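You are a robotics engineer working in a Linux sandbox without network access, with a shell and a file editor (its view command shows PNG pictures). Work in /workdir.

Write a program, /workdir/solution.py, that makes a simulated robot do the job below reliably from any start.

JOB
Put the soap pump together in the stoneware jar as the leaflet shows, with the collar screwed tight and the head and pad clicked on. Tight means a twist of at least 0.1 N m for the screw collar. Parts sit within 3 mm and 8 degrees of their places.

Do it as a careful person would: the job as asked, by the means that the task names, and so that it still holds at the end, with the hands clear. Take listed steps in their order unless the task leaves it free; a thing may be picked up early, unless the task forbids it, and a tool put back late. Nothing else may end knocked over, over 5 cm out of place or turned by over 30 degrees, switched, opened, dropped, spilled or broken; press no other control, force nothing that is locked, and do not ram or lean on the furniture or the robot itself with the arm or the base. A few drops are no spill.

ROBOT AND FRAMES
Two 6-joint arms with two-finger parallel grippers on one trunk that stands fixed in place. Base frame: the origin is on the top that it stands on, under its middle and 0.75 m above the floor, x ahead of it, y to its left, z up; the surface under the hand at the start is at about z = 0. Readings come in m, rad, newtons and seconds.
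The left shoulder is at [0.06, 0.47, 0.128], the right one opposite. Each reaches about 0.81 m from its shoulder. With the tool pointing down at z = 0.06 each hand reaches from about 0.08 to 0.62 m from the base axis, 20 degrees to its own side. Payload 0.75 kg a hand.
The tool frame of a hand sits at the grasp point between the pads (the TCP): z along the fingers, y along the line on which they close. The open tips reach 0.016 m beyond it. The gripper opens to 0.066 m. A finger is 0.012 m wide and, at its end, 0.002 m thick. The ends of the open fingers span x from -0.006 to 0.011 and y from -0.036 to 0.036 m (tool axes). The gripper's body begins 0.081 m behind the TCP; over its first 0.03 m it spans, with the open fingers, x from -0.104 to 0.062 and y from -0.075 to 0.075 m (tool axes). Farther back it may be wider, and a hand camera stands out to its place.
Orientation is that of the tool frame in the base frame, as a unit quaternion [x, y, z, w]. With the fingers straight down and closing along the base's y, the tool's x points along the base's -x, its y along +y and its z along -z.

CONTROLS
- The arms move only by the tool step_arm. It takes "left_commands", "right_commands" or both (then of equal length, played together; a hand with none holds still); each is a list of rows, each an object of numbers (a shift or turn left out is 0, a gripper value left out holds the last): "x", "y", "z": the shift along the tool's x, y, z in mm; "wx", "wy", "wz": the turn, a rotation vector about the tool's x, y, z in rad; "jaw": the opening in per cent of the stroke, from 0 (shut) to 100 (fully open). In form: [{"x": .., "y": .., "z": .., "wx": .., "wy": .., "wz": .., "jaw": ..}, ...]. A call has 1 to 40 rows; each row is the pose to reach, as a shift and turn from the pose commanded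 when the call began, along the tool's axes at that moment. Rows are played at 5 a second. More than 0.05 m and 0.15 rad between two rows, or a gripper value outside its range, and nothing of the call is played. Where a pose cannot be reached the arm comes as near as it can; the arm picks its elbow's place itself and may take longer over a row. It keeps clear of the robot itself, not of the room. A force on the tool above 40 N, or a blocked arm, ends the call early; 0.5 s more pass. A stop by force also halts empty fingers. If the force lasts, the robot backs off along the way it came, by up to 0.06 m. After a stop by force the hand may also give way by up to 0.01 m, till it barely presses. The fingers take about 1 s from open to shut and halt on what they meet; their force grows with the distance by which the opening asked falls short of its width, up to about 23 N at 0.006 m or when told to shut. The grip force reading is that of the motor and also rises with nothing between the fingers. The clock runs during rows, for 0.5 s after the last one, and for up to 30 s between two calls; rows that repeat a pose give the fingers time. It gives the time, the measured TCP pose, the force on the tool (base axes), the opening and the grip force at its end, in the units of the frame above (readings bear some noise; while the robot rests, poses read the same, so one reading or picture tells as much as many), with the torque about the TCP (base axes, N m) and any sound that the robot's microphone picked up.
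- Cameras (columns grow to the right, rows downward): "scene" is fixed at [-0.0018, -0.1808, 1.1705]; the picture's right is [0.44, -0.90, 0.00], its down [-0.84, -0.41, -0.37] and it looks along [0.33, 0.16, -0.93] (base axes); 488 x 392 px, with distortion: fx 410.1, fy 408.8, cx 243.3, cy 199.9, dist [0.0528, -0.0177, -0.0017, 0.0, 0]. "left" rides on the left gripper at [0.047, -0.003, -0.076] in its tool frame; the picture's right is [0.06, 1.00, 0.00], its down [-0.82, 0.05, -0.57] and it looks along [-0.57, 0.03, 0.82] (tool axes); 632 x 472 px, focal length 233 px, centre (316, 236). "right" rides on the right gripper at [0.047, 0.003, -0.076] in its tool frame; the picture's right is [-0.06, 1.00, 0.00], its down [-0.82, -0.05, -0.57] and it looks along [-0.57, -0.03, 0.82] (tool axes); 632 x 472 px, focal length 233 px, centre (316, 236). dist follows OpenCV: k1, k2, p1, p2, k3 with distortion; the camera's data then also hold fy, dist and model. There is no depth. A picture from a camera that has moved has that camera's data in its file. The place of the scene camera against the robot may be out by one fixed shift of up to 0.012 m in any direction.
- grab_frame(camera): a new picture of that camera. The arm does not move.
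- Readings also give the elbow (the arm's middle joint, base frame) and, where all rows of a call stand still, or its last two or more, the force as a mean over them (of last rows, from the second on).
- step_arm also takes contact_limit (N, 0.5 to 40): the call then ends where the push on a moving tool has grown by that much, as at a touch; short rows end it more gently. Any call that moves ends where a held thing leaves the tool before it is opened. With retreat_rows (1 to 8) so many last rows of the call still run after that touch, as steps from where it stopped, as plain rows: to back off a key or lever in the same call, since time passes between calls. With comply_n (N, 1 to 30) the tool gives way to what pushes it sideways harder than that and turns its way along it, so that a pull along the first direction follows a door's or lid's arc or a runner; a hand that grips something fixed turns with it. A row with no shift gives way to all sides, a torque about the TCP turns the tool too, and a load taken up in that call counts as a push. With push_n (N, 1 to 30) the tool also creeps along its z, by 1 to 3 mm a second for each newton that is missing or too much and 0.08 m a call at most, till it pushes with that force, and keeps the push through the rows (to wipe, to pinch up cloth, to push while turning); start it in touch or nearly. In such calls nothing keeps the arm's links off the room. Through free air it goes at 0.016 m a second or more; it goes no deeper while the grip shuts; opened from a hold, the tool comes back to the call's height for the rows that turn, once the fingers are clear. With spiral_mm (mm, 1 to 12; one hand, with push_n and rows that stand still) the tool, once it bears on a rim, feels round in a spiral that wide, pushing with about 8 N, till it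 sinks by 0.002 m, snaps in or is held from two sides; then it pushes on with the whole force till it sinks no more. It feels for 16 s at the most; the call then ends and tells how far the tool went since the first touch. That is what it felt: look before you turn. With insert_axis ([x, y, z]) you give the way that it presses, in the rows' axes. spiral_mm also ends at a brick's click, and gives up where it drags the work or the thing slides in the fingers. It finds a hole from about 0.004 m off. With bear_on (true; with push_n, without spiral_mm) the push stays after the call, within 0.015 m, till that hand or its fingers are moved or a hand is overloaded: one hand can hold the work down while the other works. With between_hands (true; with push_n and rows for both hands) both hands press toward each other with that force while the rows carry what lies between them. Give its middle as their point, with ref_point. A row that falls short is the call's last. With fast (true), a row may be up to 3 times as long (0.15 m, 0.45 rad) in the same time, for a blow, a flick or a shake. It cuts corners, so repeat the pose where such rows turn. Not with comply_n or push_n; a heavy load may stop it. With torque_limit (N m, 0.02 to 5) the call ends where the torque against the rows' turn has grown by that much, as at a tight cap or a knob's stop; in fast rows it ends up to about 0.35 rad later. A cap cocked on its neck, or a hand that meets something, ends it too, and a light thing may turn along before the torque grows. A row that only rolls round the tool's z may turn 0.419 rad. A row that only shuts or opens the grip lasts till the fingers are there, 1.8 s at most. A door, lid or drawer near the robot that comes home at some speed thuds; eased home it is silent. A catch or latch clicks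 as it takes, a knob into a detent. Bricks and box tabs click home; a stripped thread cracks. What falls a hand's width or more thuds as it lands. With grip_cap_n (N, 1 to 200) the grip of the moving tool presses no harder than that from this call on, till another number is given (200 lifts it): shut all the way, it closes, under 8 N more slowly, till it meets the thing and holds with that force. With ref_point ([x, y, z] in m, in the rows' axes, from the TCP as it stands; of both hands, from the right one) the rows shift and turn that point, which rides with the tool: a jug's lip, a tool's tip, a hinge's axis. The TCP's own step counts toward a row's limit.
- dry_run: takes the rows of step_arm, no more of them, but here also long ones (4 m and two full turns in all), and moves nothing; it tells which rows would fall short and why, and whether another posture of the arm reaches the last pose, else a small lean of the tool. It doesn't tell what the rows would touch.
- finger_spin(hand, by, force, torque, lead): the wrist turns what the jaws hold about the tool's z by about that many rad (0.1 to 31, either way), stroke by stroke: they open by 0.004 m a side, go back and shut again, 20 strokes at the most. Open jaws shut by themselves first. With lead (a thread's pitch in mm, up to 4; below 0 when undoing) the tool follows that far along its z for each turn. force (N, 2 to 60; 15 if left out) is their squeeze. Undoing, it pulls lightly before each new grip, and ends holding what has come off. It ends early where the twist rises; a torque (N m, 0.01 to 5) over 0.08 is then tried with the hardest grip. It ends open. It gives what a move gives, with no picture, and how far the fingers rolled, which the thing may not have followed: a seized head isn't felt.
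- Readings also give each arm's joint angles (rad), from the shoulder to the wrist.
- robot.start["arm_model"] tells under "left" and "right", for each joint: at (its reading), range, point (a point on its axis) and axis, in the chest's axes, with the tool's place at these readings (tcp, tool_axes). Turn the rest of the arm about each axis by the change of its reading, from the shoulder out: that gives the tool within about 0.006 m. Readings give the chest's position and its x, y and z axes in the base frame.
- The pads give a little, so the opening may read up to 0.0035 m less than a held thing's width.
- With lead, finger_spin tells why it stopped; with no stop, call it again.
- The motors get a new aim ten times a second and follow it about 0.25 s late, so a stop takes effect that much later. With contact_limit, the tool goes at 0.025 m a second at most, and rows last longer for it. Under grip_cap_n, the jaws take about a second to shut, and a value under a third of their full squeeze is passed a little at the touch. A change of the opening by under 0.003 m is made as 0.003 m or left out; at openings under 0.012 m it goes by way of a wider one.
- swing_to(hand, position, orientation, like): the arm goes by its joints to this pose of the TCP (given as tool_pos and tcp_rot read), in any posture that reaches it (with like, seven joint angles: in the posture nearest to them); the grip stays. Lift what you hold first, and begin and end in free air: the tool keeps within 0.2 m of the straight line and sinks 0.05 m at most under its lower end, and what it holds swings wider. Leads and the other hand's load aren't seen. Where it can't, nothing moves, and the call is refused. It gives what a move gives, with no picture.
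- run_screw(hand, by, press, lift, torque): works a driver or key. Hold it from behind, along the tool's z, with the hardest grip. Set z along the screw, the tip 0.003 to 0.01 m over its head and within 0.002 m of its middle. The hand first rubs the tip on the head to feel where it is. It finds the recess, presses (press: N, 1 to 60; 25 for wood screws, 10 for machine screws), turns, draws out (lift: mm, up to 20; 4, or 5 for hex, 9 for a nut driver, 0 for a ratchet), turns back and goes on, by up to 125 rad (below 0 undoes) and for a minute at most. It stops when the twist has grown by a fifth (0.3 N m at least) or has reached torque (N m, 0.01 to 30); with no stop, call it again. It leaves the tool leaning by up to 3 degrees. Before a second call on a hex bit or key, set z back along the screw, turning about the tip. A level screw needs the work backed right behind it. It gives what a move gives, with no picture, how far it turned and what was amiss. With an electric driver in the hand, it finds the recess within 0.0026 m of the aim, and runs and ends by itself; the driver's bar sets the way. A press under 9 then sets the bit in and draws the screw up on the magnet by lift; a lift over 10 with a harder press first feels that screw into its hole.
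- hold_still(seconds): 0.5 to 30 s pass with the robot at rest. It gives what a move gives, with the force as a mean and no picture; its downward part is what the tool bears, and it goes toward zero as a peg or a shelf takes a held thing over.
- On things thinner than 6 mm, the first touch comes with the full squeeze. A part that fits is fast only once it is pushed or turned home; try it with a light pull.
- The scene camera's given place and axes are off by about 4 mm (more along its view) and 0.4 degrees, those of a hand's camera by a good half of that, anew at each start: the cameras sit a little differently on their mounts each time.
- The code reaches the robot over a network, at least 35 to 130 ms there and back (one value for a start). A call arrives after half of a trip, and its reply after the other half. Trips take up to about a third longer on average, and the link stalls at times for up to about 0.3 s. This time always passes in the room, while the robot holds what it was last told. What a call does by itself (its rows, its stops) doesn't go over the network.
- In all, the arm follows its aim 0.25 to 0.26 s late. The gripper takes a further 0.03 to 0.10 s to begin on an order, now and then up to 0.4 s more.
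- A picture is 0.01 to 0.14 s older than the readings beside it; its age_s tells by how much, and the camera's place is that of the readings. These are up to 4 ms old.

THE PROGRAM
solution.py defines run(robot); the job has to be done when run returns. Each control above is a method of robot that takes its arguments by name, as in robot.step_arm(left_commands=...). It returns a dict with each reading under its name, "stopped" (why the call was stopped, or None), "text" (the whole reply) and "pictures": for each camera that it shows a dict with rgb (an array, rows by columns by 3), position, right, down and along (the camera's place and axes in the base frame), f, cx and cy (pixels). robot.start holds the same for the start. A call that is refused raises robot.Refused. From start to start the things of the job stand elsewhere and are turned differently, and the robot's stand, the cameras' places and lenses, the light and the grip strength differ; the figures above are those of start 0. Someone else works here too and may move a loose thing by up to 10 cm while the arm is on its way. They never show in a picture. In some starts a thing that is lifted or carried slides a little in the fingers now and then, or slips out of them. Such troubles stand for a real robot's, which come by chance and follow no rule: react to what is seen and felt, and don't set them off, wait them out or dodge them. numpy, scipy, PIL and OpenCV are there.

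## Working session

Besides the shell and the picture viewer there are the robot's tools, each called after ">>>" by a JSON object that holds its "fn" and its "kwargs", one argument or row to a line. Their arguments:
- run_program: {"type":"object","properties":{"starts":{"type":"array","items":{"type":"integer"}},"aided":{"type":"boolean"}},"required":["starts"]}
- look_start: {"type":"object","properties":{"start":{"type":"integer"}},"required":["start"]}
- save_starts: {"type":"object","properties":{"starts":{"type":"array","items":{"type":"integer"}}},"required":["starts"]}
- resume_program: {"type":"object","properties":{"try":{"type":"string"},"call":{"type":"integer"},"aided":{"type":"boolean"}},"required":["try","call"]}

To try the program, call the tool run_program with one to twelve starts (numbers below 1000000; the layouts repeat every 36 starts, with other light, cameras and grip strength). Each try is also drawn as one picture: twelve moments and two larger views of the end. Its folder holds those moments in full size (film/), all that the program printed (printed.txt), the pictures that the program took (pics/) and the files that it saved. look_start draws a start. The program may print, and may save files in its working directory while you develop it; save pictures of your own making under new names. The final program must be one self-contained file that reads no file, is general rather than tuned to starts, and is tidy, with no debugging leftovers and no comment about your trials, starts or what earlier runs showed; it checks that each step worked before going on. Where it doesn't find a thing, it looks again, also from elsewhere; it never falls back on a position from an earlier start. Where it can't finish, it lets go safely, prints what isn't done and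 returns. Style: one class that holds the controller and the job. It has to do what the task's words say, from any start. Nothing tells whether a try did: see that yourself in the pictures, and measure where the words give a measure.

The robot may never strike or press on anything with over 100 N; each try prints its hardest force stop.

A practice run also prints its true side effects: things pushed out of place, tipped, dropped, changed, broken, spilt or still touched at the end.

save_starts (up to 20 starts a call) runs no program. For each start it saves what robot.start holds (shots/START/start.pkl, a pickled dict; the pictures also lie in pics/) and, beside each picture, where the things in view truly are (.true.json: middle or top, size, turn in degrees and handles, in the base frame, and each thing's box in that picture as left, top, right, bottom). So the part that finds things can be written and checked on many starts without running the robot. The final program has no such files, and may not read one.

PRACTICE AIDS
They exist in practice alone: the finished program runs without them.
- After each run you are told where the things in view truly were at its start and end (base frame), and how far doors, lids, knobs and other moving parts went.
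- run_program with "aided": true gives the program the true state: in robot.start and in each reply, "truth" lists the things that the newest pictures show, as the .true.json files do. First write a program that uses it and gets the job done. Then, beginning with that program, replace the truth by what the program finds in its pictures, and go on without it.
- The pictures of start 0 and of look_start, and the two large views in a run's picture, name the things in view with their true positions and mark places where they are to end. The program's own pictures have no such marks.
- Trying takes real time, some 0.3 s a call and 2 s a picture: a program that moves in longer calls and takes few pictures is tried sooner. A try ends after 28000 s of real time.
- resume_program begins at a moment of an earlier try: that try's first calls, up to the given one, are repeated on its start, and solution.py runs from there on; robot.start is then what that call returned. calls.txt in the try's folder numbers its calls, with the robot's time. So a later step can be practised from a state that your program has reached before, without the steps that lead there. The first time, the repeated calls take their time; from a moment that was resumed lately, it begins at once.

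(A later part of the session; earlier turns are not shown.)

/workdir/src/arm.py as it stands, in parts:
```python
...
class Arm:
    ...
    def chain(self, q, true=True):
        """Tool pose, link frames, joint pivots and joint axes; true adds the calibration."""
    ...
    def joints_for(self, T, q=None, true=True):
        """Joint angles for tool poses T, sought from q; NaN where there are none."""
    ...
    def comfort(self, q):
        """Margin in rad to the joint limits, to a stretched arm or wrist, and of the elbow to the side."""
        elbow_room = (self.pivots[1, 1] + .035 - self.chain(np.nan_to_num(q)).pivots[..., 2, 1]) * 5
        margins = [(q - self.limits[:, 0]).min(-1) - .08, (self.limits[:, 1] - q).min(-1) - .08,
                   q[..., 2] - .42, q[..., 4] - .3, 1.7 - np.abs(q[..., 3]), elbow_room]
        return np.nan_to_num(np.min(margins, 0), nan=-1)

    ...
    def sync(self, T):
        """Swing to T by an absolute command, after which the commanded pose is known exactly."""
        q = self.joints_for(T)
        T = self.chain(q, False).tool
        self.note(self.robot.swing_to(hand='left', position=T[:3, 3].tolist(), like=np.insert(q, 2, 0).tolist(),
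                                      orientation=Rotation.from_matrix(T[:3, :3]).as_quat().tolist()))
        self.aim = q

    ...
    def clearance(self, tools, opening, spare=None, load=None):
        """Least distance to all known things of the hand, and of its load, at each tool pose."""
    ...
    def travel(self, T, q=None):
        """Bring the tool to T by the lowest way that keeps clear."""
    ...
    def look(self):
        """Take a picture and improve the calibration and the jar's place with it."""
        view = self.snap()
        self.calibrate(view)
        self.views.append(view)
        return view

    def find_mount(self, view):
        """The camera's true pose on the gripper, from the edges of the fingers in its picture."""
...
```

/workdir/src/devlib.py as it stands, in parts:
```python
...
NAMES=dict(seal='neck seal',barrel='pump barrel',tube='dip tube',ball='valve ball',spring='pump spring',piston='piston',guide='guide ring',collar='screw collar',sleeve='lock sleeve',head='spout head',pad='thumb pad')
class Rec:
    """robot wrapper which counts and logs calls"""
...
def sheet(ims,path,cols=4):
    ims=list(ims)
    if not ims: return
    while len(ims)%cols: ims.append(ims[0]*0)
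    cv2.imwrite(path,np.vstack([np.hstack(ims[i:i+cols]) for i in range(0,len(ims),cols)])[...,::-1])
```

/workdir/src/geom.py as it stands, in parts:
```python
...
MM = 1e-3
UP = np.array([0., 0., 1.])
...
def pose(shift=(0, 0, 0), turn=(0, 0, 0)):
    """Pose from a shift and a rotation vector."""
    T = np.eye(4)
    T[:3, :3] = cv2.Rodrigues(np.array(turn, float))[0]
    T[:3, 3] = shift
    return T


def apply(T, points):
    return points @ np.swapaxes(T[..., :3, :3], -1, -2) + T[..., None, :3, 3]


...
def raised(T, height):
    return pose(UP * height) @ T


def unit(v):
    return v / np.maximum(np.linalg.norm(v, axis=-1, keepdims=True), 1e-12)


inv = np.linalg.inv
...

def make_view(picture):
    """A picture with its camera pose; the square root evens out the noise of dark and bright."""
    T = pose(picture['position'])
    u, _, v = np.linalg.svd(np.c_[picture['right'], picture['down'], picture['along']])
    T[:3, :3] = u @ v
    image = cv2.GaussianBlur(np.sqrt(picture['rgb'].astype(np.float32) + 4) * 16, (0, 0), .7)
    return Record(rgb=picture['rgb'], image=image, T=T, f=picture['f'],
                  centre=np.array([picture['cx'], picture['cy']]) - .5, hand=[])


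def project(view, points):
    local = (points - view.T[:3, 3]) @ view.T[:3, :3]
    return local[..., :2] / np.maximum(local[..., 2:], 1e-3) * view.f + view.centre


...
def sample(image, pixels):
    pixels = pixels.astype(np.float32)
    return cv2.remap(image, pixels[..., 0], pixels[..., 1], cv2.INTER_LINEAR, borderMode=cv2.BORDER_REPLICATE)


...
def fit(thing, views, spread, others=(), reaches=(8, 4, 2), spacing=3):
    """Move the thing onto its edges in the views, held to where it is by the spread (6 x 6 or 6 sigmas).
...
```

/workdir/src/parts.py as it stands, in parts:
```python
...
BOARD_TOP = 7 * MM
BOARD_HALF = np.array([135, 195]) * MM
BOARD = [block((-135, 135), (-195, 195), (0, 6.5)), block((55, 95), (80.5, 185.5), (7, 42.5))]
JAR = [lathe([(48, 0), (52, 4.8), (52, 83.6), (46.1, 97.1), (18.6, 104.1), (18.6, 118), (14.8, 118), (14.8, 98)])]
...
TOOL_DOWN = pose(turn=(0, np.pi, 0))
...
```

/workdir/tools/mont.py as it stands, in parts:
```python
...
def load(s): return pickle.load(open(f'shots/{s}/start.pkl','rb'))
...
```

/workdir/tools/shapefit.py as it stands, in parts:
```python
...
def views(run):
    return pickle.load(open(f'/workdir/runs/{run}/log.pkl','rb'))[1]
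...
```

View /workdir/view/a.png

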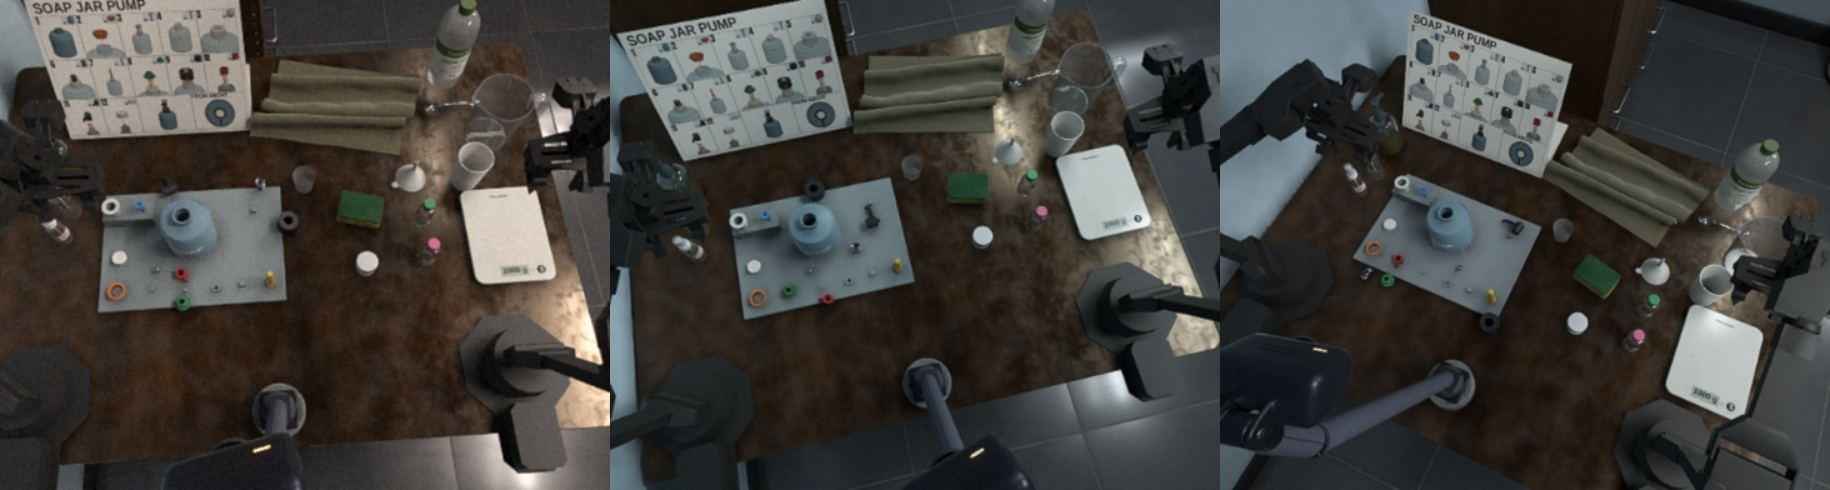

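```bash
cd /workdir; python3 - <<'E'
s=open('src/geom.py').read()
a=s.index("def make_view"); b=s.index("def project")
s=s[:a]+'''def make_view(picture):
    """A picture with its camera pose; the square root evens out the noise of dark and bright."""
    rgb, f, cx, cy = (picture[key] for key in ('rgb', 'f', 'cx', 'cy'))
    if 'dist' in picture:
        given, square = (np.array([[f, 0, cx], [0, fy, cy], [0, 0, 1]]) for fy in (picture['fy'], f))
        rgb = cv2.undistort(rgb, given, np.array(picture['dist'], float), None, square)
    T = pose(picture['position'])
    u, _, v = np.linalg.svd(np.c_[picture['right'], picture['down'], picture['along']])
    T[:3, :3] = u @ v
    image = cv2.GaussianBlur(np.sqrt(rgb.astype(np.float32) + 4) * 16, (0, 0), .7)
    return Record(rgb=rgb, image=image, T=T, f=f, centre=np.array([cx, cy]) - .5, hand=[])


'''+s[b:]
s=s.replace('''def unit(v):''','''def turned(angle, about=2):
    return pose(turn=np.eye(3)[about] * angle)


def unit(v):''')
s+='''

def best_of(things):
    return max(things, key=lambda thing: thing.score)


def peaks(values, count, apart):
    """Indices of the highest local maxima of a map that lie some cells apart."""
    values = values.astype(np.float32)
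    top = np.argwhere(values >= cv2.dilate(values, np.ones((2 * apart + 1,) * 2, np.uint8)))
    return [tuple(index) for index in top[np.argsort(-values[tuple(top.T)])[:count]]]
'''
open('src/geom.py','w').write(s)
E
cat > src/job.py <<'E'
from arm import *
class Job(Arm):
#--
    def find_board(self, view):
        """Rough place of the board and the jar: a light rectangle of the board's size with the jar's edges on it."""
        cell = 4 * MM
        x, y = np.meshgrid(np.arange(0, .8, cell), np.arange(-.4, .7, cell), indexing='ij')
        ground = np.stack([x, y, np.zeros_like(x)], -1)
        light = sample(view.image, project(view, ground))[..., 1:].mean(-1)
        light = np.clip(light - np.percentile(light, 30), 0, 60)
        x, y = np.meshgrid(*[np.arange(-65, 66) * cell] * 2, indexing='ij')
        yaws, contrast = np.radians(np.arange(-90, 90, 3)), []
        for cos, sin in zip(np.cos(yaws), np.sin(yaws)):
            out = np.maximum(np.abs(x * cos + y * sin) - BOARD_HALF[0], np.abs(y * cos - x * sin) - BOARD_HALF[1])
            inner, outer = (out < 0) & (out > -.02), (out > 0) & (out < .02)
            contrast.append(cv2.filter2D(light, -1, inner / inner.sum() - outer / outer.sum()))
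        contrast, found = np.array(contrast), []
        for index in peaks(contrast.max(0), 2, 20):
            T = pose(ground[index], UP * yaws[contrast[(..., *index)].argmax()])
            board = best_of(fit(Record(shape=BOARD, T=T @ turned(flip)), [view], flat(.01, .05), reaches=(4, 2)) for flip in (0, np.pi))
            jar = self.find_jar([view], board.T @ pose(UP * BOARD_TOP), .03)
            found.append(Record(board=board, jar=jar, score=board.score + jar.score))
        return best_of(found)

    def find_jar(self, views, near, stride):
        """The best fit of the jar within a hand's width of a pose."""
        steps = np.arange(-.12, .121, stride)
        return best_of(fit(Record(shape=JAR, T=pose((x, y, 0)) @ near), views, flat(stride, 1e-5), reaches=(8, 4, 2), spacing=5)
                       for x in steps for y in steps)

    def begin(self):
        scene = self.find_board(make_view(self.robot.start['pictures']['scene']))
        self.board, self.jar = scene.board, scene.jar
        first = make_view(self.robot.start['pictures']['left'])
        self.given_mount, first.opening = inv(self.chain(self.q, False).tool) @ first.T, self.opening
        self.mount = self.find_mount(first)
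        centre = self.board.T[:3, 3]
        away = centre - self.pivots[1]
        heading = np.arctan2(away[1], away[0])
        self.sync(pose(centre, UP * heading) @ TOOL_DOWN @ turned(.25, 1) @ pose((.02, 0, -.27)))
        self.look()
        for spot, turn, lean in (((-.07, .11), 1.2, .25), ((.07, .1), -2.2, .1), ((.07, -.11), -.9, .35), ((-.07, -.11), .9, .1), ((-.03, 0), 2.3, .3)):
            T = pose(apply(self.board.T, np.r_[spot, 0])[0], UP * (heading + turn)) @ TOOL_DOWN @ turned(lean, 1) @ pose((.02, 0, -.2))
            print(self.comfort(self.joints_for(T)).round(2), end=' ')
            if self.comfort(self.joints_for(T)) > 0:
                self.travel(T)
                self.look()
E
cat >> src/geom.py <<'E'


def flat(shift, turn):
    """Spread of a thing that stands flat on its support."""
    return [shift, shift, 1e-5, 1e-5, 1e-5, turn]
E
cat > /tmp/a.py <<'E'
import sys; sys.path.insert(0,'/workdir/src')
from job import *
from devlib import *
import json
j=object.__new__(Job); out=[]
for i in range(40):
    s=pickle.load(open(f'/workdir/shots/{i}/start.pkl','rb')); tr={t['name']:t for t in json.load(open(f'/workdir/shots/{i}/pics/000_scene.true.json'))['things']}
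    r=j.find_board(make_view(s['pictures']['scene'])); true=np.array(tr['pump barrel']['centre'][:2])-[.075,.16]
    out.append((np.linalg.norm(r.board.T[:2,3]-true)*1e3,np.linalg.norm((inv(r.board.T)@r.jar.T)[:2,3]-[.02,0])*1e3,r.score*100))
print(np.array(out).T)
E
time python3 /tmp/a.py
cat > solution.py <<'E'
import sys; sys.path.insert(0,'/workdir/src')
from job import *
from devlib import *
def run(robot):
    s=Job(Rec(robot)); s.begin(); print(['%.2f/%.0f'%(v.support,v.surprise) for v in s.views])
    T=s.robot.truth; b=np.array(T['pump barrel']['centre'][:2])-[.075,.16]; d=s.board.T@inv(pose((*b,0))); s.survey=len(s.views)
    for n in ('ball','spring','guide','sleeve','collar','head','pad'):
        if NAMES[n] not in T: print('no',n); continue
        c=apply(d,np.array(T[NAMES[n]]['centre']))[0]
        Ts=np.array([pose(c,UP*a)@TOOL_DOWN@turned(l,1)@pose((0,0,-.07)) for a in np.arange(0,6.28,.3) for l in (0,.3)]); q=s.joints_for(Ts)
        val=np.minimum(s.comfort(q),.2)+np.minimum(s.clearance(Ts,.066),.03)*20-np.abs(np.nan_to_num(q-s.q)).sum(1)*.02
        s.travel(Ts[val.argmax()]); s.look().name=n
    s.travel(raised(s.tool,.1)); print(['%.2f/%.0f'%(v.support,v.surprise) for v in s.views[s.survey:]])
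    for v in s.views: del v.image
    r=s.robot; del s.robot; pickle.dump((s.__dict__,r.truth,d),open('survey.pkl','wb'))
E
```

```text
[[  4.1   5.5  19.1   5.9   9.6  10.1  10.1   6.3   6.2  17.   10.1  10.3  11.4   2.8  10.2  24.6  11.    5.3   6.2  12.7  12.2  10.3  15.8   1.7   9.3   5.3  11.7   7.6  12.    1.9   9.8   4.3
   16.5   8.6  13.7   7.6   9.1   1.9   9.8  11.4]
 [  2.1   0.7   0.6   1.2   2.7   2.1   2.2   1.3   1.5   3.3   1.4   2.2   2.8   2.    2.6   2.7   2.3   1.4   0.7   1.5   2.5   1.5   1.1   1.9   1.4   0.8   2.4   2.2   1.2   1.2   0.8   0.7
    1.1   1.8   1.1   0.7   0.4   2.5   1.6   1.2]
 [132.1 138.6 105.2 111.  128.6 117.5 133.7 133.8 141.7 114.1 121.2 100.  126.8 134.8 115.5 117.9 127.5 133.2 129.1 133.3 136.  133.3 121.6 130.4 112.7 123.4 112.9 134.7 118.2 120.8 113.2 137.9
  109.  135.2 124.1 125.8 139.7 116.3 129.2 133.3]]
real	0m48.530s
user	0m47.745s
sys	0m0.327s
```

```bash
cd /workdir
python3 - <<'E'
import json,numpy as np,glob
for i in range(36):
    tr={}
    for f in glob.glob(f'shots/{i}/pics/*.true.json'): tr.update({t['name']:t for t in json.load(open(f))['things']})
    b=np.array(tr['pump barrel']['centre'][:2])-[.075,.16]
    print(i,' '.join('%s(%d,%d,t%d)'%(k[:2],*((np.array(tr[n]['centre'][:2])-b)*1e3),tr[n]['tilt']) if n in tr else k[:2]+'?' for k,n in (('ball','valve ball'),('spring','pump spring'),('guide','guide ring'),('sleeve','lock sleeve'),('collar','screw collar'),('head','spout head'))).replace(',t0',''))
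E
```

```text
0 ba(-54,35) sp(126,53) gu(-74,-39) sl(-129,-35) co(-150,-203,t10) he(144,-177,t90)
1 ba(-73,35) sp(11,-186) gu(-121,53) sl(-130,-9) co(-43,-106) he(94,-101,t90)
2 ba(-57,32) sp(-29,-81) gu(-94,84) sl(-130,7) co(133,-12) he(43,-129,t90)
3 ba(-94,48) sp(102,39) gu(-148,87,t5) sl(-139,-18,t26) co(-41,-192) he(128,-84,t90)
4 ba(-148,66) sp(-152,-155,t90) gu(-94,84) sl(-150,-32) co(144,-96,t14) he(152,2,t110)
5 ba(-65,-63) sp(114,-186) gu(-133,-47) sl(-69,-13) co(-29,-170) he(121,40,t90)
6 ba(-74,33) sp(124,-75) gu(-153,19) sl(-146,84,t11) co(100,-160) he(145,-18,t90)
7 ba(-125,-27) sp(155,33,t90) gu(-79,-4) sl(-129,21) co(131,-64) he(3,-118,t90)
8 ba(-132,-51) sp(-147,-176) gu(-78,95,t1) sl(-142,78,t22) co(-28,-102) he(55,-165,t90)
9 ba(-83,79) sp(31,133) gu(-148,82,t5) sl(-85,-18) co(-22,-125) he(101,-159,t90)
10 ba(-53,61) sp(-147,-106) gu(-94,84) sl(-80,-30) co(149,-168,t12) he(123,-58,t90)
11 ba(-52,74) sp(134,-152) gu(-128,18) sl(-69,19) co(37,-207,t13) he(152,56,t94)
12 ba(-56,64) sp(-159,-125,t90) gu(-131,94) sl(-75,-1) co(25,-191) he(159,-85,t90)
13 ba(-91,50) sp(159,-17,t90) gu(-78,91,t3) sl(-133,46) co(88,-131) he(133,127,t89)
14 ba(-145,-63) sp(42,-207) gu(-62,88) sl(-142,69,t33) co(-39,-93) he(129,-111,t90)
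15 ba(-54,-58) sp(-157,137,t90) gu(-152,86) sl(-100,83) co(-149,-185,t11) he(104,-125,t90)
16 ba(-127,-43) sp(124,3) gu(-146,20,t6) sl(-86,39) co(-17,-106) he(19,-178,t90)
17 ba(-150,68) sp(129,-145) gu(-89,109) sl(-106,-1) co(46,-176) he(157,-70,t74)
18 ba(-131,1) sp(129,-78) gu(-114,56) sl(-147,-75,t20) co(-13,-108) he(52,-176,t90)
19 ba(-191,65,t66) sp(97,-175) gu(-70,92) sl(-92,-9) co(-15,-155) he(-17,-90,t90)
20 ba(-144,-55) sp(27,125) gu(-48,84) sl(-143,82,t32) co(27,-204,t14) he(-69,-104,t90)
21 ba? sp(-150,-196,t90) gu(-115,23,t2) sl(-142,-30,t24) co(-7,-130) he(74,-154,t90)
22 ba? sp(91,-101) gu(-125,69) sl(-84,-3) co(144,-173,t14) he(132,86,t89)
23 ba(-105,-72) sp(-163,-139,t90) gu(-76,83,t2) sl(-151,-3,t20) co(100,-148) he(118,-12,t90)
24 ba(-69,1) sp(52,-152) gu(-143,67,t37) sl(-78,44) co(-25,-185) he(140,-124,t70)
25 ba(-110,46) sp(-57,-102) gu(-62,69) sl(-123,0) co(46,-166) he(108,-97,t90)
26 ba(-190,40,t66) sp(123,-46) gu(-131,-24) sl(-66,-5) co(22,-92) he(47,-203,t89)
27 ba(-105,35) sp(95,-93) gu(-149,66,t5) sl(-147,-38,t10) co(29,-194) he(28,-100,t90)
28 ba(-56,-73) sp(-5,92) gu(-143,-38,t36) sl(-147,86,t11) co(34,-132) he(133,-78,t89)
29 ba(-86,3) sp(156,-94,t90) gu(-146,-60,t6) sl(-138,28,t25) co(37,-206,t13) he(138,88,t71)
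30 ba(-133,-72) sp(114,-158) gu(-86,-30,t2) sl(-57,91) co(145,105,t14) he(-68,-93,t90)
31 ba(-125,-22) sp(-111,108) gu(-40,89) sl(-130,42) co(143,-114,t15) he(126,94,t90)
32 ba(-88,33) sp(84,-187) gu(-60,95) sl(-139,-70,t24) co(-150,-184,t11) he(7,-162,t90)
33 ba(-99,-50) sp(147,-148) gu(-118,-1) sl(-148,77,t23) co(-15,-155) he(115,-77,t90)
34 ba(-131,26) sp(132,-100) gu(-80,-52,t3) sl(-139,-59,t30) co(117,1) he(3,-131,t90)
35 ba(-61,-36,t127) sp(-110,-85) gu(-44,95) sl(-144,23,t24) co(37,-156) he(137,-126,t89)
```

>>> {"fn": "run_program", "kwargs": {
  "starts": [4,13,14,19,20,24,28,29],
  "aided": true
}}

```text
start 4: the program crashed; ended at 0 s after 0 calls; force stops 0; side effects: none; picture: runs/021_start4/film.png
truly, at the start (base frame, m): neck seal middle [0.265, 0.325, 0.013], turned -90.0 degrees; pump barrel middle [0.435, 0.33, 0.039], turned -90.0 degrees; dip tube middle [0.435, 0.27, 0.04], turned -90.0 degrees; valve ball middle [0.212, 0.237, 0.007], turned 124.0 degrees; pump spring middle [0.208, 0.015, 0.009], turned -92.0 degrees; piston middle [0.265, 0.005, 0.038], turned -90.0 degrees; guide ring middle [0.265, 0.255, 0.017], turned -90.0 degrees; lock sleeve middle [0.21, 0.138, 0.007], turned -50.0 degrees; screw collar middle [0.504, 0.074, 0.019], turned 68.0 degrees; spout head middle [0.512, 0.173, 0.01], turned 19.0 degrees; thumb pad middle [0.34, 0.325, 0.013], turned -90.0 degrees; bottle cap middle [0.3, -0.33, 0.081], turned -85.0 degrees; bottle cap middle [0.39, -0.335, 0.081], turned -95.0 degrees; white spray button middle [0.399, 0.446, 0.109], slid to -0.0 (shut 0.0, open 0.005); spray hood middle [0.399, 0.446, 0.106], turned -25.0 degrees; blue spray button middle [0.461, 0.436, 0.124], slid to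 -0.0 (shut 0.0, open 0.005)
truly, at the end (base frame, m): neck seal middle [0.265, 0.325, 0.013], turned -90.0 degrees; pump barrel middle [0.435, 0.33, 0.039], turned -90.0 degrees; dip tube middle [0.435, 0.27, 0.04], turned -90.0 degrees; valve ball middle [0.212, 0.237, 0.007], turned 124.0 degrees; pump spring middle [0.208, 0.015, 0.009], turned -92.0 degrees; piston middle [0.265, 0.005, 0.038], turned -90.0 degrees; guide ring middle [0.265, 0.255, 0.017], turned -90.0 degrees; lock sleeve middle [0.21, 0.138, 0.007], turned -50.0 degrees; screw collar middle [0.504, 0.074, 0.019], turned 68.0 degrees; spout head middle [0.512, 0.173, 0.01], turned 19.0 degrees; thumb pad middle [0.34, 0.325, 0.013], turned -90.0 degrees; bottle cap middle [0.3, -0.33, 0.081], turned -85.0 degrees; bottle cap middle [0.39, -0.335, 0.081], turned -95.0 degrees; white spray button middle [0.399, 0.446, 0.109], slid to -0.0 (shut 0.0, open 0.005); spray hood middle [0.399, 0.446, 0.106], turned -25.0 degrees; blue spray button middle [0.461, 0.436, 0.124], slid to -0.0 (shut 0.0, open 0.005)
truly, parts that move: white spray button slides from 0 (shut) to 5 (open) mm: -0 at the start, -0 to -0 on the way, -0 at the end; blue spray button slides from 0 (shut) to 5 (open) mm: -0 at the start, -0 to -0 on the way, -0 at the end
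  r = _umath_linalg.det(a, signature=signature)
Traceback (most recent call last):
  File "solution.py", line 5, in run
    s=Job(Rec(robot)); s.begin(); print(['%.2f/%.0f'%(v.support,v.surprise) for v in s.views])
                       ~~~~~~~^^
  File "/workdir/src/job.py", line 40, in begin
    self.sync(pose(centre, UP * heading) @ TOOL_DOWN @ turned(.25, 1) @ pose((.02, 0, -.27)))
    ~~~~~~~~~^^^^^^^^^^^^^^^^^^^^^^^^^^^^^^^^^^^^^^^^^^^^^^^^^^^^^^^^^^^^^^^^^^^^^^^^^^^^^^^^
  File "/workdir/src/arm.py", line 147, in sync
    orientation=Rotation.from_matrix(T[:3, :3]).as_quat().tolist()))
                ~~~~~~~~~~~~~~~~~~~~^^^^^^^^^^^
  File "scipy/spatial/transform/_rotation.pyx", line 1159, in scipy.spatial.transform._rotation.Rotation.from_matrix
numpy.linalg.LinAlgError: SVD did not converge

start 13: the program crashed; ended at 0 s after 0 calls; force stops 0; side effects: none; picture: runs/021_start13/film.png
truly, at the start (base frame, m): neck seal middle [0.265, 0.325, 0.013], turned -90.0 degrees; pump barrel middle [0.435, 0.33, 0.039], turned -90.0 degrees; dip tube middle [0.435, 0.27, 0.04], turned -90.0 degrees; valve ball middle [0.268, 0.221, 0.014], turned -161.0 degrees; pump spring middle [0.519, 0.153, 0.009], turned 102.0 degrees; piston middle [0.265, 0.005, 0.038], turned -90.0 degrees; guide ring middle [0.282, 0.261, 0.017], turned -77.0 degrees; lock sleeve middle [0.226, 0.217, 0.014], turned -107.0 degrees; screw collar middle [0.448, 0.039, 0.021], turned -4.0 degrees; spout head middle [0.493, 0.298, 0.014], turned -52.0 degrees; thumb pad middle [0.34, 0.325, 0.013], turned -90.0 degrees; white spray button middle [0.399, 0.446, 0.109], slid to -0.0 (shut 0.0, open 0.005); spray hood middle [0.399, 0.446, 0.106], turned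 -25.0 degrees; bottle cap middle [0.3, -0.33, 0.081], turned -85.0 degrees; blue spray button middle [0.461, 0.436, 0.124], slid to -0.0 (shut 0.0, open 0.005); bottle cap middle [0.39, -0.335, 0.081], turned -95.0 degrees
truly, at the end (base frame, m): neck seal middle [0.265, 0.325, 0.013], turned -90.0 degrees; pump barrel middle [0.435, 0.33, 0.039], turned -90.0 degrees; dip tube middle [0.435, 0.27, 0.04], turned -90.0 degrees; valve ball middle [0.268, 0.221, 0.014], turned -161.0 degrees; pump spring middle [0.519, 0.153, 0.009], turned 102.0 degrees; piston middle [0.265, 0.005, 0.038], turned -90.0 degrees; guide ring middle [0.282, 0.261, 0.017], turned -77.0 degrees; lock sleeve middle [0.226, 0.217, 0.014], turned -107.0 degrees; screw collar middle [0.448, 0.039, 0.021], turned -4.0 degrees; spout head middle [0.493, 0.298, 0.014], turned -52.0 degrees; thumb pad middle [0.34, 0.325, 0.013], turned -90.0 degrees; white spray button middle [0.399, 0.446, 0.109], slid to -0.0 (shut 0.0, open 0.005); spray hood middle [0.399, 0.446, 0.106], turned -25.0 degrees; bottle cap middle [0.3, -0.33, 0.081], turned -85.0 degrees; blue spray button middle [0.461, 0.436, 0.124], slid to -0.0 (shut 0.0, open 0.005); bottle cap middle [0.39, -0.335, 0.081], turned -95.0 degrees
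truly, parts that move: white spray button slides from 0 (shut) to 5 (open) mm: -0 at the start, -0 to -0 on the way, -0 at the end; blue spray button slides from 0 (shut) to 5 (open) mm: -0 at the start, -0 to -0 on the way, -0 at the end
  r = _umath_linalg.det(a, signature=signature)
Traceback (most recent call last):
  File "solution.py", line 5, in run
    s=Job(Rec(robot)); s.begin(); print(['%.2f/%.0f'%(v.support,v.surprise) for v in s.views])
                       ~~~~~~~^^
  File "/workdir/src/job.py", line 40, in begin
    self.sync(pose(centre, UP * heading) @ TOOL_DOWN @ turned(.25, 1) @ pose((.02, 0, -.27)))
    ~~~~~~~~~^^^^^^^^^^^^^^^^^^^^^^^^^^^^^^^^^^^^^^^^^^^^^^^^^^^^^^^^^^^^^^^^^^^^^^^^^^^^^^^^
  File "/workdir/src/arm.py", line 147, in sync
    orientation=Rotation.from_matrix(T[:3, :3]).as_quat().tolist()))
                ~~~~~~~~~~~~~~~~~~~~^^^^^^^^^^^
  File "scipy/spatial/transform/_rotation.pyx", line 1159, in scipy.spatial.transform._rotation.Rotation.from_matrix
numpy.linalg.LinAlgError: SVD did not converge

start 14: the program ran to its end; ended at 125 s after 32 calls; force stops 0; side effects: none; picture: runs/021_start14/film.png
truly, at the start (base frame, m): neck seal middle [0.215, 0.375, 0.013], turned -90.0 degrees; pump barrel middle [0.385, 0.38, 0.039], turned -90.0 degrees; dip tube middle [0.385, 0.32, 0.04], turned -90.0 degrees; valve ball middle [0.165, 0.157, 0.007], turned -124.0 degrees; pump spring middle [0.353, 0.013, 0.014], turned 102.0 degrees; piston middle [0.215, 0.055, 0.038], turned -90.0 degrees; guide ring middle [0.248, 0.308, 0.017], turned -100.0 degrees; lock sleeve middle [0.168, 0.29, 0.011], turned -4.0 degrees; screw collar middle [0.27, 0.127, 0.021], turned -99.0 degrees; spout head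 middle [0.439, 0.109, 0.012], turned -178.0 degrees; thumb pad middle [0.29, 0.375, 0.013], turned -90.0 degrees; bottle cap middle [0.34, -0.285, 0.081], turned -95.0 degrees; bottle cap middle [0.25, -0.28, 0.081], turned -85.0 degrees; medium travel bottle middle [0.34, -0.285, 0.043], turned -95.0 degrees; blue spray button middle [0.411, 0.486, 0.124], slid to -0.0 (shut 0.0, open 0.005); medium travel bottle middle [0.25, -0.28, 0.043], turned -85.0 degrees
truly, at the end (base frame, m): neck seal middle [0.215, 0.375, 0.013], turned -90.0 degrees; pump barrel middle [0.385, 0.38, 0.039], turned -90.0 degrees; dip tube middle [0.385, 0.32, 0.04], turned -90.0 degrees; pump spring middle [0.353, 0.013, 0.014], turned 102.0 degrees; piston middle [0.215, 0.055, 0.038], turned -90.0 degrees; guide ring middle [0.248, 0.308, 0.017], turned -100.0 degrees; lock sleeve middle [0.168, 0.29, 0.011], turned -4.0 degrees; screw collar middle [0.27, 0.127, 0.021], turned -99.0 degrees; spout head middle [0.439, 0.109, 0.012], turned -178.0 degrees; thumb pad middle [0.29, 0.375, 0.013], turned -90.0 degrees; spray top middle [0.411, 0.486, 0.061], turned 20.0 degrees; slim spray bottle middle [0.349, 0.496, 0.045], turned -25.0 degrees; tall spray bottle middle [0.411, 0.486, 0.053], turned 20.0 degrees; stoneware jar middle [0.33, 0.22, 0.066], turned -90.0 degrees; parts board middle [0.31, 0.22, 0.022], turned -90.0 degrees; pump swivel middle [0.508, 0.501, 0.143], turned to 0.0 degrees (shut 0.0, open 360.0)
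truly, parts that move: blue spray button slides from 0 (shut) to 5 (open) mm: -0 at the start, -0 to -0 on the way, -0 at the end; white spray button slides from 0 (shut) to 5 (open) mm: -0 at the start, -0 to -0 on the way, -0 at the end; soap pump slides from 0 (shut) to 11 (open) mm: -0 at the start, -0 to -0 on the way, -0 at the end; pump swivel turns from 0 (shut) to 360 (open) degrees: 0 at the start, 0 to 0 on the way, 0 at the end
0.11 0.22 -1.0 0.57 0.06 ['0.72/1', '0.65/5', '0.66/2', '0.67/1', '0.68/2']
['0.57/3', '0.55/1', '0.67/5', '0.66/2', '0.68/5', '0.63/0', '0.63/1']

start 19: the program ran to its end; ended at 138 s after 34 calls; force stops 0; side effects: none; picture: runs/021_start19/film.png
truly, at the start (base frame, m): neck seal middle [0.215, 0.325, 0.013], turned -90.0 degrees; pump barrel middle [0.385, 0.33, 0.039], turned -90.0 degrees; dip tube middle [0.385, 0.27, 0.04], turned -90.0 degrees; valve ball middle [0.119, 0.236, 0.007], turned -87.0 degrees; pump spring middle [0.408, -0.005, 0.021], turned -63.0 degrees; piston middle [0.215, 0.005, 0.038], turned -90.0 degrees; guide ring middle [0.24, 0.262, 0.017], turned -85.0 degrees; lock sleeve middle [0.218, 0.161, 0.014], turned 134.0 degrees; screw collar middle [0.295, 0.015, 0.021], turned -90.0 degrees; spout head middle [0.293, 0.08, 0.016], turned 20.0 degrees; thumb pad middle [0.29, 0.325, 0.013], turned -90.0 degrees; blue spray button middle [0.411, 0.436, 0.124], slid to -0.0 (shut 0.0, open 0.005); soap pump middle [0.512, 0.451, 0.163], slid to -0.0 (shut 0.0, open 0.011); white spray button middle [0.349, 0.446, 0.109], slid to -0.0 (shut 0.0, open 0.005); spray hood middle [0.349, 0.446, 0.106], turned -25.0 degrees; pump swivel middle [0.508, 0.451, 0.143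], turned to 0.0 degrees (shut 0.0, open 360.0)
truly, at the end (base frame, m): neck seal middle [0.215, 0.325, 0.013], turned -90.0 degrees; pump barrel middle [0.385, 0.33, 0.039], turned -90.0 degrees; dip tube middle [0.385, 0.27, 0.04], turned -90.0 degrees; valve ball middle [0.119, 0.236, 0.007], turned -87.0 degrees; pump spring middle [0.408, -0.005, 0.021], turned -63.0 degrees; piston middle [0.215, 0.005, 0.038], turned -90.0 degrees; guide ring middle [0.24, 0.262, 0.017], turned -85.0 degrees; lock sleeve middle [0.218, 0.161, 0.014], turned 134.0 degrees; screw collar middle [0.295, 0.015, 0.021], turned -90.0 degrees; spout head middle [0.293, 0.08, 0.016], turned 20.0 degrees; thumb pad middle [0.29, 0.325, 0.013], turned -90.0 degrees; spray top middle [0.411, 0.436, 0.061], turned 20.0 degrees; slim spray bottle middle [0.349, 0.446, 0.045], turned -25.0 degrees; stoneware jar middle [0.33, 0.17, 0.066], turned -90.0 degrees; tall spray bottle middle [0.411, 0.436, 0.053], turned 20.0 degrees; parts board middle [0.31, 0.17, 0.022], turned -90.0 degrees
truly, parts that move: blue spray button slides from 0 (shut) to 5 (open) mm: -0 at the start, -0 to -0 on the way, -0 at the end; soap pump slides from 0 (shut) to 11 (open) mm: -0 at the start, -0 to -0 on the way, -0 at the end; white spray button slides from 0 (shut) to 5 (open) mm: -0 at the start, -0 to -0 on the way, -0 at the end; pump swivel turns from 0 (shut) to 360 (open) degrees: 0 at the start, 0 to 0 on the way, 0 at the end
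0.23 0.36 -1.0 0.45 0.24 ['0.71/6', '0.69/2', '0.71/3', '0.73/0', '0.71/2']
['0.52/4', '0.76/3', '0.70/5', '0.63/3', '0.76/2', '0.68/2', '0.65/7']

start 20: the program crashed; ended at 0 s after 0 calls; force stops 0; side effects: none; picture: runs/021_start20/film.png
truly, at the start (base frame, m): neck seal middle [0.265, 0.325, 0.013], turned -90.0 degrees; pump barrel middle [0.435, 0.33, 0.039], turned -90.0 degrees; dip tube middle [0.435, 0.27, 0.04], turned -90.0 degrees; valve ball middle [0.216, 0.115, 0.007], turned -17.0 degrees; pump spring middle [0.387, 0.296, 0.021], turned -169.0 degrees; piston middle [0.265, 0.005, 0.038], turned -90.0 degrees; guide ring middle [0.311, 0.255, 0.017], turned 114.0 degrees; lock sleeve middle [0.217, 0.253, 0.01], turned -37.0 degrees; screw collar middle [0.387, -0.034, 0.019], turned -142.0 degrees; spout head middle [0.291, 0.066, 0.016], turned 82.0 degrees; thumb pad middle [0.34, 0.325, 0.013], turned -90.0 degrees; white spray button middle [0.399, 0.446, 0.109], slid to -0.0 (shut 0.0, open 0.005); spray hood middle [0.399, 0.446, 0.106], turned -25.0 degrees; blue spray button middle [0.461, 0.436, 0.124], slid to -0.0 (shut 0.0, open 0.005); spray top middle [0.399, 0.446, 0.053], turned -25.0 degrees; spray top middle [0.461, 0.436, 0.061], turned 20.0 degrees
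truly, at the end (base frame, m): neck seal middle [0.265, 0.325, 0.013], turned -90.0 degrees; pump barrel middle [0.435, 0.33, 0.039], turned -90.0 degrees; dip tube middle [0.435, 0.27, 0.04], turned -90.0 degrees; valve ball middle [0.216, 0.115, 0.007], turned -17.0 degrees; pump spring middle [0.387, 0.296, 0.021], turned -169.0 degrees; piston middle [0.265, 0.005, 0.038], turned -90.0 degrees; guide ring middle [0.311, 0.255, 0.017], turned 114.0 degrees; lock sleeve middle [0.217, 0.253, 0.01], turned -37.0 degrees; screw collar middle [0.387, -0.034, 0.019], turned -142.0 degrees; spout head middle [0.291, 0.066, 0.016], turned 82.0 degrees; thumb pad middle [0.34, 0.325, 0.013], turned -90.0 degrees; white spray button middle [0.399, 0.446, 0.109], slid to -0.0 (shut 0.0, open 0.005); spray hood middle [0.399, 0.446, 0.106], turned -25.0 degrees; blue spray button middle [0.461, 0.436, 0.124], slid to -0.0 (shut 0.0, open 0.005); spray top middle [0.399, 0.446, 0.053], turned -25.0 degrees; spray top middle [0.461, 0.436, 0.061], turned 20.0 degrees
truly, parts that move: white spray button slides from 0 (shut) to 5 (open) mm: -0 at the start, -0 to -0 on the way, -0 at the end; blue spray button slides from 0 (shut) to 5 (open) mm: -0 at the start, -0 to -0 on the way, -0 at the end
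  r = _umath_linalg.det(a, signature=signature)
Traceback (most recent call last):
  File "solution.py", line 5, in run
    s=Job(Rec(robot)); s.begin(); print(['%.2f/%.0f'%(v.support,v.surprise) for v in s.views])
                       ~~~~~~~^^
  File "/workdir/src/job.py", line 40, in begin
    self.sync(pose(centre, UP * heading) @ TOOL_DOWN @ turned(.25, 1) @ pose((.02, 0, -.27)))
    ~~~~~~~~~^^^^^^^^^^^^^^^^^^^^^^^^^^^^^^^^^^^^^^^^^^^^^^^^^^^^^^^^^^^^^^^^^^^^^^^^^^^^^^^^
  File "/workdir/src/arm.py", line 147, in sync
    orientation=Rotation.from_matrix(T[:3, :3]).as_quat().tolist()))
                ~~~~~~~~~~~~~~~~~~~~^^^^^^^^^^^
  File "scipy/spatial/transform/_rotation.pyx", line 1159, in scipy.spatial.transform._rotation.Rotation.from_matrix
numpy.linalg.LinAlgError: SVD did not converge

start 24: the program crashed; ended at 0 s after 0 calls; force stops 0; side effects: none; picture: runs/021_start24/film.png
truly, at the start (base frame, m): neck seal middle [0.265, 0.325, 0.013], turned -90.0 degrees; pump barrel middle [0.435, 0.33, 0.039], turned -90.0 degrees; dip tube middle [0.435, 0.27, 0.04], turned -90.0 degrees; valve ball middle [0.291, 0.172, 0.014], turned 126.0 degrees; pump spring middle [0.413, 0.018, 0.021], turned -44.0 degrees; piston middle [0.265, 0.005, 0.038], turned -90.0 degrees; guide ring middle [0.217, 0.238, 0.013], turned 78.0 degrees; lock sleeve middle [0.282, 0.215, 0.014], turned -9.0 degrees; screw collar middle [0.334, -0.015, 0.021], turned -45.0 degrees; spout head middle [0.5, 0.046, 0.014], turned -28.0 degrees; thumb pad middle [0.34, 0.325, 0.013], turned -90.0 degrees; white spray button middle [0.399, 0.446, 0.109], slid to -0.0 (shut 0.0, open 0.005); spray hood middle [0.399, 0.446, 0.106], turned -25.0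 degrees; blue spray button middle [0.461, 0.436, 0.124], slid to -0.0 (shut 0.0, open 0.005); spray top middle [0.399, 0.446, 0.053], turned -25.0 degrees; spray top middle [0.461, 0.436, 0.061], turned 20.0 degrees
truly, at the end (base frame, m): neck seal middle [0.265, 0.325, 0.013], turned -90.0 degrees; pump barrel middle [0.435, 0.33, 0.039], turned -90.0 degrees; dip tube middle [0.435, 0.27, 0.04], turned -90.0 degrees; valve ball middle [0.291, 0.172, 0.014], turned 126.0 degrees; pump spring middle [0.413, 0.018, 0.021], turned -44.0 degrees; piston middle [0.265, 0.005, 0.038], turned -90.0 degrees; guide ring middle [0.217, 0.238, 0.013], turned 78.0 degrees; lock sleeve middle [0.282, 0.215, 0.014], turned -9.0 degrees; screw collar middle [0.334, -0.015, 0.021], turned -45.0 degrees; spout head middle [0.5, 0.046, 0.014], turned -28.0 degrees; thumb pad middle [0.34, 0.325, 0.013], turned -90.0 degrees; white spray button middle [0.399, 0.446, 0.109], slid to -0.0 (shut 0.0, open 0.005); spray hood middle [0.399, 0.446, 0.106], turned -25.0 degrees; blue spray button middle [0.461, 0.436, 0.124], slid to -0.0 (shut 0.0, open 0.005); spray top middle [0.399, 0.446, 0.053], turned -25.0 degrees; spray top middle [0.461, 0.436, 0.061], turned 20.0 degrees
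truly, parts that move: white spray button slides from 0 (shut) to 5 (open) mm: -0 at the start, -0 to -0 on the way, -0 at the end; blue spray button slides from 0 (shut) to 5 (open) mm: -0 at the start, -0 to -0 on the way, -0 at the end
  r = _umath_linalg.det(a, signature=signature)
Traceback (most recent call last):
  File "solution.py", line 5, in run
    s=Job(Rec(robot)); s.begin(); print(['%.2f/%.0f'%(v.support,v.surprise) for v in s.views])
                       ~~~~~~~^^
  File "/workdir/src/job.py", line 40, in begin
    self.sync(pose(centre, UP * heading) @ TOOL_DOWN @ turned(.25, 1) @ pose((.02, 0, -.27)))
    ~~~~~~~~~^^^^^^^^^^^^^^^^^^^^^^^^^^^^^^^^^^^^^^^^^^^^^^^^^^^^^^^^^^^^^^^^^^^^^^^^^^^^^^^^
  File "/workdir/src/arm.py", line 147, in sync
    orientation=Rotation.from_matrix(T[:3, :3]).as_quat().tolist()))
                ~~~~~~~~~~~~~~~~~~~~^^^^^^^^^^^
  File "scipy/spatial/transform/_rotation.pyx", line 1159, in scipy.spatial.transform._rotation.Rotation.from_matrix
numpy.linalg.LinAlgError: SVD did not converge

start 28: the program ran to its end; ended at 118 s after 33 calls; force stops 0; side effects: none; picture: runs/021_start28/film.png
truly, at the start (base frame, m): neck seal middle [0.215, 0.375, 0.013], turned -90.0 degrees; pump barrel middle [0.385, 0.38, 0.039], turned -90.0 degrees; dip tube middle [0.385, 0.32, 0.04], turned -90.0 degrees; valve ball middle [0.253, 0.147, 0.014], turned 35.0 degrees; pump spring middle [0.305, 0.312, 0.021], turned -11.0 degrees; piston middle [0.215, 0.055, 0.038], turned -90.0 degrees; guide ring middle [0.167, 0.182, 0.013], turned -13.0 degrees; lock sleeve middle [0.163, 0.306, 0.01], turned 69.0 degrees; screw collar middle [0.345, 0.088, 0.021], turned 12.0 degrees; spout head middle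 [0.443, 0.142, 0.013], turned -28.0 degrees; thumb pad middle [0.29, 0.375, 0.013], turned -90.0 degrees; blue spray button middle [0.411, 0.486, 0.124], slid to -0.0 (shut 0.0, open 0.005); white spray button middle [0.349, 0.496, 0.109], slid to -0.0 (shut 0.0, open 0.005); spray hood middle [0.349, 0.496, 0.106], turned -25.0 degrees; spray top middle [0.411, 0.486, 0.061], turned 20.0 degrees; soap pump middle [0.512, 0.501, 0.163], slid to -0.0 (shut 0.0, open 0.011)
truly, at the end (base frame, m): neck seal middle [0.215, 0.375, 0.013], turned -90.0 degrees; pump barrel middle [0.385, 0.38, 0.039], turned -90.0 degrees; dip tube middle [0.385, 0.32, 0.04], turned -90.0 degrees; valve ball middle [0.253, 0.147, 0.014], turned 35.0 degrees; pump spring middle [0.305, 0.312, 0.021], turned -11.0 degrees; piston middle [0.215, 0.055, 0.038], turned -90.0 degrees; guide ring middle [0.167, 0.182, 0.013], turned -13.0 degrees; lock sleeve middle [0.163, 0.306, 0.01], turned 69.0 degrees; screw collar middle [0.345, 0.088, 0.021], turned 12.0 degrees; spout head middle [0.443, 0.142, 0.013], turned -28.0 degrees; thumb pad middle [0.29, 0.375, 0.013], turned -90.0 degrees; blue spray button middle [0.411, 0.486, 0.124], slid to -0.0 (shut 0.0, open 0.005); spray top middle [0.411, 0.486, 0.061], turned 20.0 degrees; slim spray bottle middle [0.349, 0.496, 0.045], turned -25.0 degrees; tall spray bottle middle [0.411, 0.486, 0.053], turned 20.0 degrees; stoneware jar middle [0.33, 0.22, 0.066], turned -90.0 degrees
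truly, parts that move: blue spray button slides from 0 (shut) to 5 (open) mm: -0 at the start, -0 to -0 on the way, -0 at the end; white spray button slides from 0 (shut) to 5 (open) mm: -0 at the start, -0 to -0 on the way, -0 at the end; soap pump slides from 0 (shut) to 11 (open) mm: -0 at the start, -0 to -0 on the way, -0 at the end
0.14 0.25 -1.0 0.56 0.09 ['0.67/5', '0.65/3', '0.61/3', '0.64/1', '0.65/1']
['0.67/3', '0.57/3', '0.58/1', '0.60/2', '0.63/1', '0.55/1', '0.60/1']

start 29: the program ran to its end; ended at 138 s after 35 calls; force stops 0; side effects: none; picture: runs/021_start29/film.png
truly, at the start (base frame, m): neck seal middle [0.215, 0.325, 0.013], turned -90.0 degrees; pump barrel middle [0.385, 0.33, 0.039], turned -90.0 degrees; dip tube middle [0.385, 0.27, 0.04], turned -90.0 degrees; valve ball middle [0.224, 0.174, 0.014], turned 157.0 degrees; pump spring middle [0.466, 0.076, 0.009], turned 85.0 degrees; piston middle [0.215, 0.005, 0.038], turned -90.0 degrees; guide ring middle [0.164, 0.11, 0.01], turned 20.0 degrees; lock sleeve middle [0.172, 0.199, 0.013], turned 79.0 degrees; screw collar middle [0.348, -0.036, 0.019], turned 55.0 degrees; spout head middle [0.448, 0.258, 0.015], turned -31.0 degrees; thumb pad middle [0.29, 0.325, 0.013], turned -90.0 degrees; bottle cap middle [0.34, -0.335, 0.081], turned -95.0 degrees; bottle cap middle [0.25, -0.33, 0.081], turned -85.0 degrees; white spray button middle [0.349, 0.446, 0.109], slid to -0.0 (shut 0.0, open 0.005); spray hood middle [0.349, 0.446, 0.106], turned -25.0 degrees; blue spray button middle [0.411, 0.436, 0.124], slid to -0.0 (shut 0.0, open 0.005)
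truly, at the end (base frame, m): neck seal middle [0.215, 0.325, 0.013], turned -90.0 degrees; pump barrel middle [0.385, 0.33, 0.039], turned -90.0 degrees; dip tube middle [0.385, 0.27, 0.04], turned -90.0 degrees; valve ball middle [0.224, 0.174, 0.014], turned 157.0 degrees; pump spring middle [0.466, 0.076, 0.009], turned 85.0 degrees; piston middle [0.215, 0.005, 0.038], turned -90.0 degrees; guide ring middle [0.164, 0.11, 0.01], turned 20.0 degrees; lock sleeve middle [0.132, 0.248, 0.007], turned 10.0 degrees; screw collar middle [0.348, -0.036, 0.019], turned 55.0 degrees; spout head middle [0.448, 0.258, 0.015], turned -31.0 degrees; thumb pad middle [0.29, 0.325, 0.013], turned -90.0 degrees; white spray button middle [0.349, 0.446, 0.109], slid to -0.0 (shut 0.0, open 0.005); spray hood middle [0.349, 0.446, 0.106], turned -25.0 degrees; spray top middle [0.349, 0.446, 0.053], turned -25.0 degrees; slim spray bottle middle [0.349, 0.446, 0.045], turned -25.0 degrees; tall spray bottle middle [0.411, 0.436, 0.053], turned 20.0 degrees
truly, parts that move: white spray button slides from 0 (shut) to 5 (open) mm: -0 at the start, -0 to -0 on the way, -0 at the end; blue spray button slides from 0 (shut) to 5 (open) mm: -0 at the start, -0 to -0 on the way, -0 at the end
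0.18 0.34 -1.0 0.5 0.21 ['0.65/1', '0.64/3', '0.58/1', '0.64/1', '0.66/0']
['0.64/1', '0.51/0', '0.53/1', '0.40/7', '0.67/4', '0.52/1', '0.61/1']
```

```bash
cd /workdir
cat > tools/sv.py <<'E'
import sys; sys.path.insert(0,'/workdir/src')
from job import *
from devlib import *
def load(path):
    d,truth,D=pickle.load(open(path,'rb')); s=object.__new__(Job); s.__dict__.update(d)
    for v in s.views: v.image=cv2.GaussianBlur(np.sqrt(v.rgb.astype(np.float32)+4)*16,(0,0),.7)
    s.true={n:Record(c=apply(D,np.array(truth[t]['centre']))[0],tilt=truth[t]['tilt'],yaw=truth[t]['yaw']) for n,t in NAMES.items() if t in truth}
    return s
E
cat > /tmp/a.py <<'E'
import sys; sys.path.insert(0,'/workdir/tools')
from sv import *
a=load('/workdir/runs/021_start29/survey.pkl'); b=load('/workdir/runs/021_start14/survey.pkl')
sheet([v.rgb for v in a.views[:3]+b.views[2:5]],'/workdir/view/a.png',3)
E
python3 /tmp/a.py
```

```text
(no output)
```

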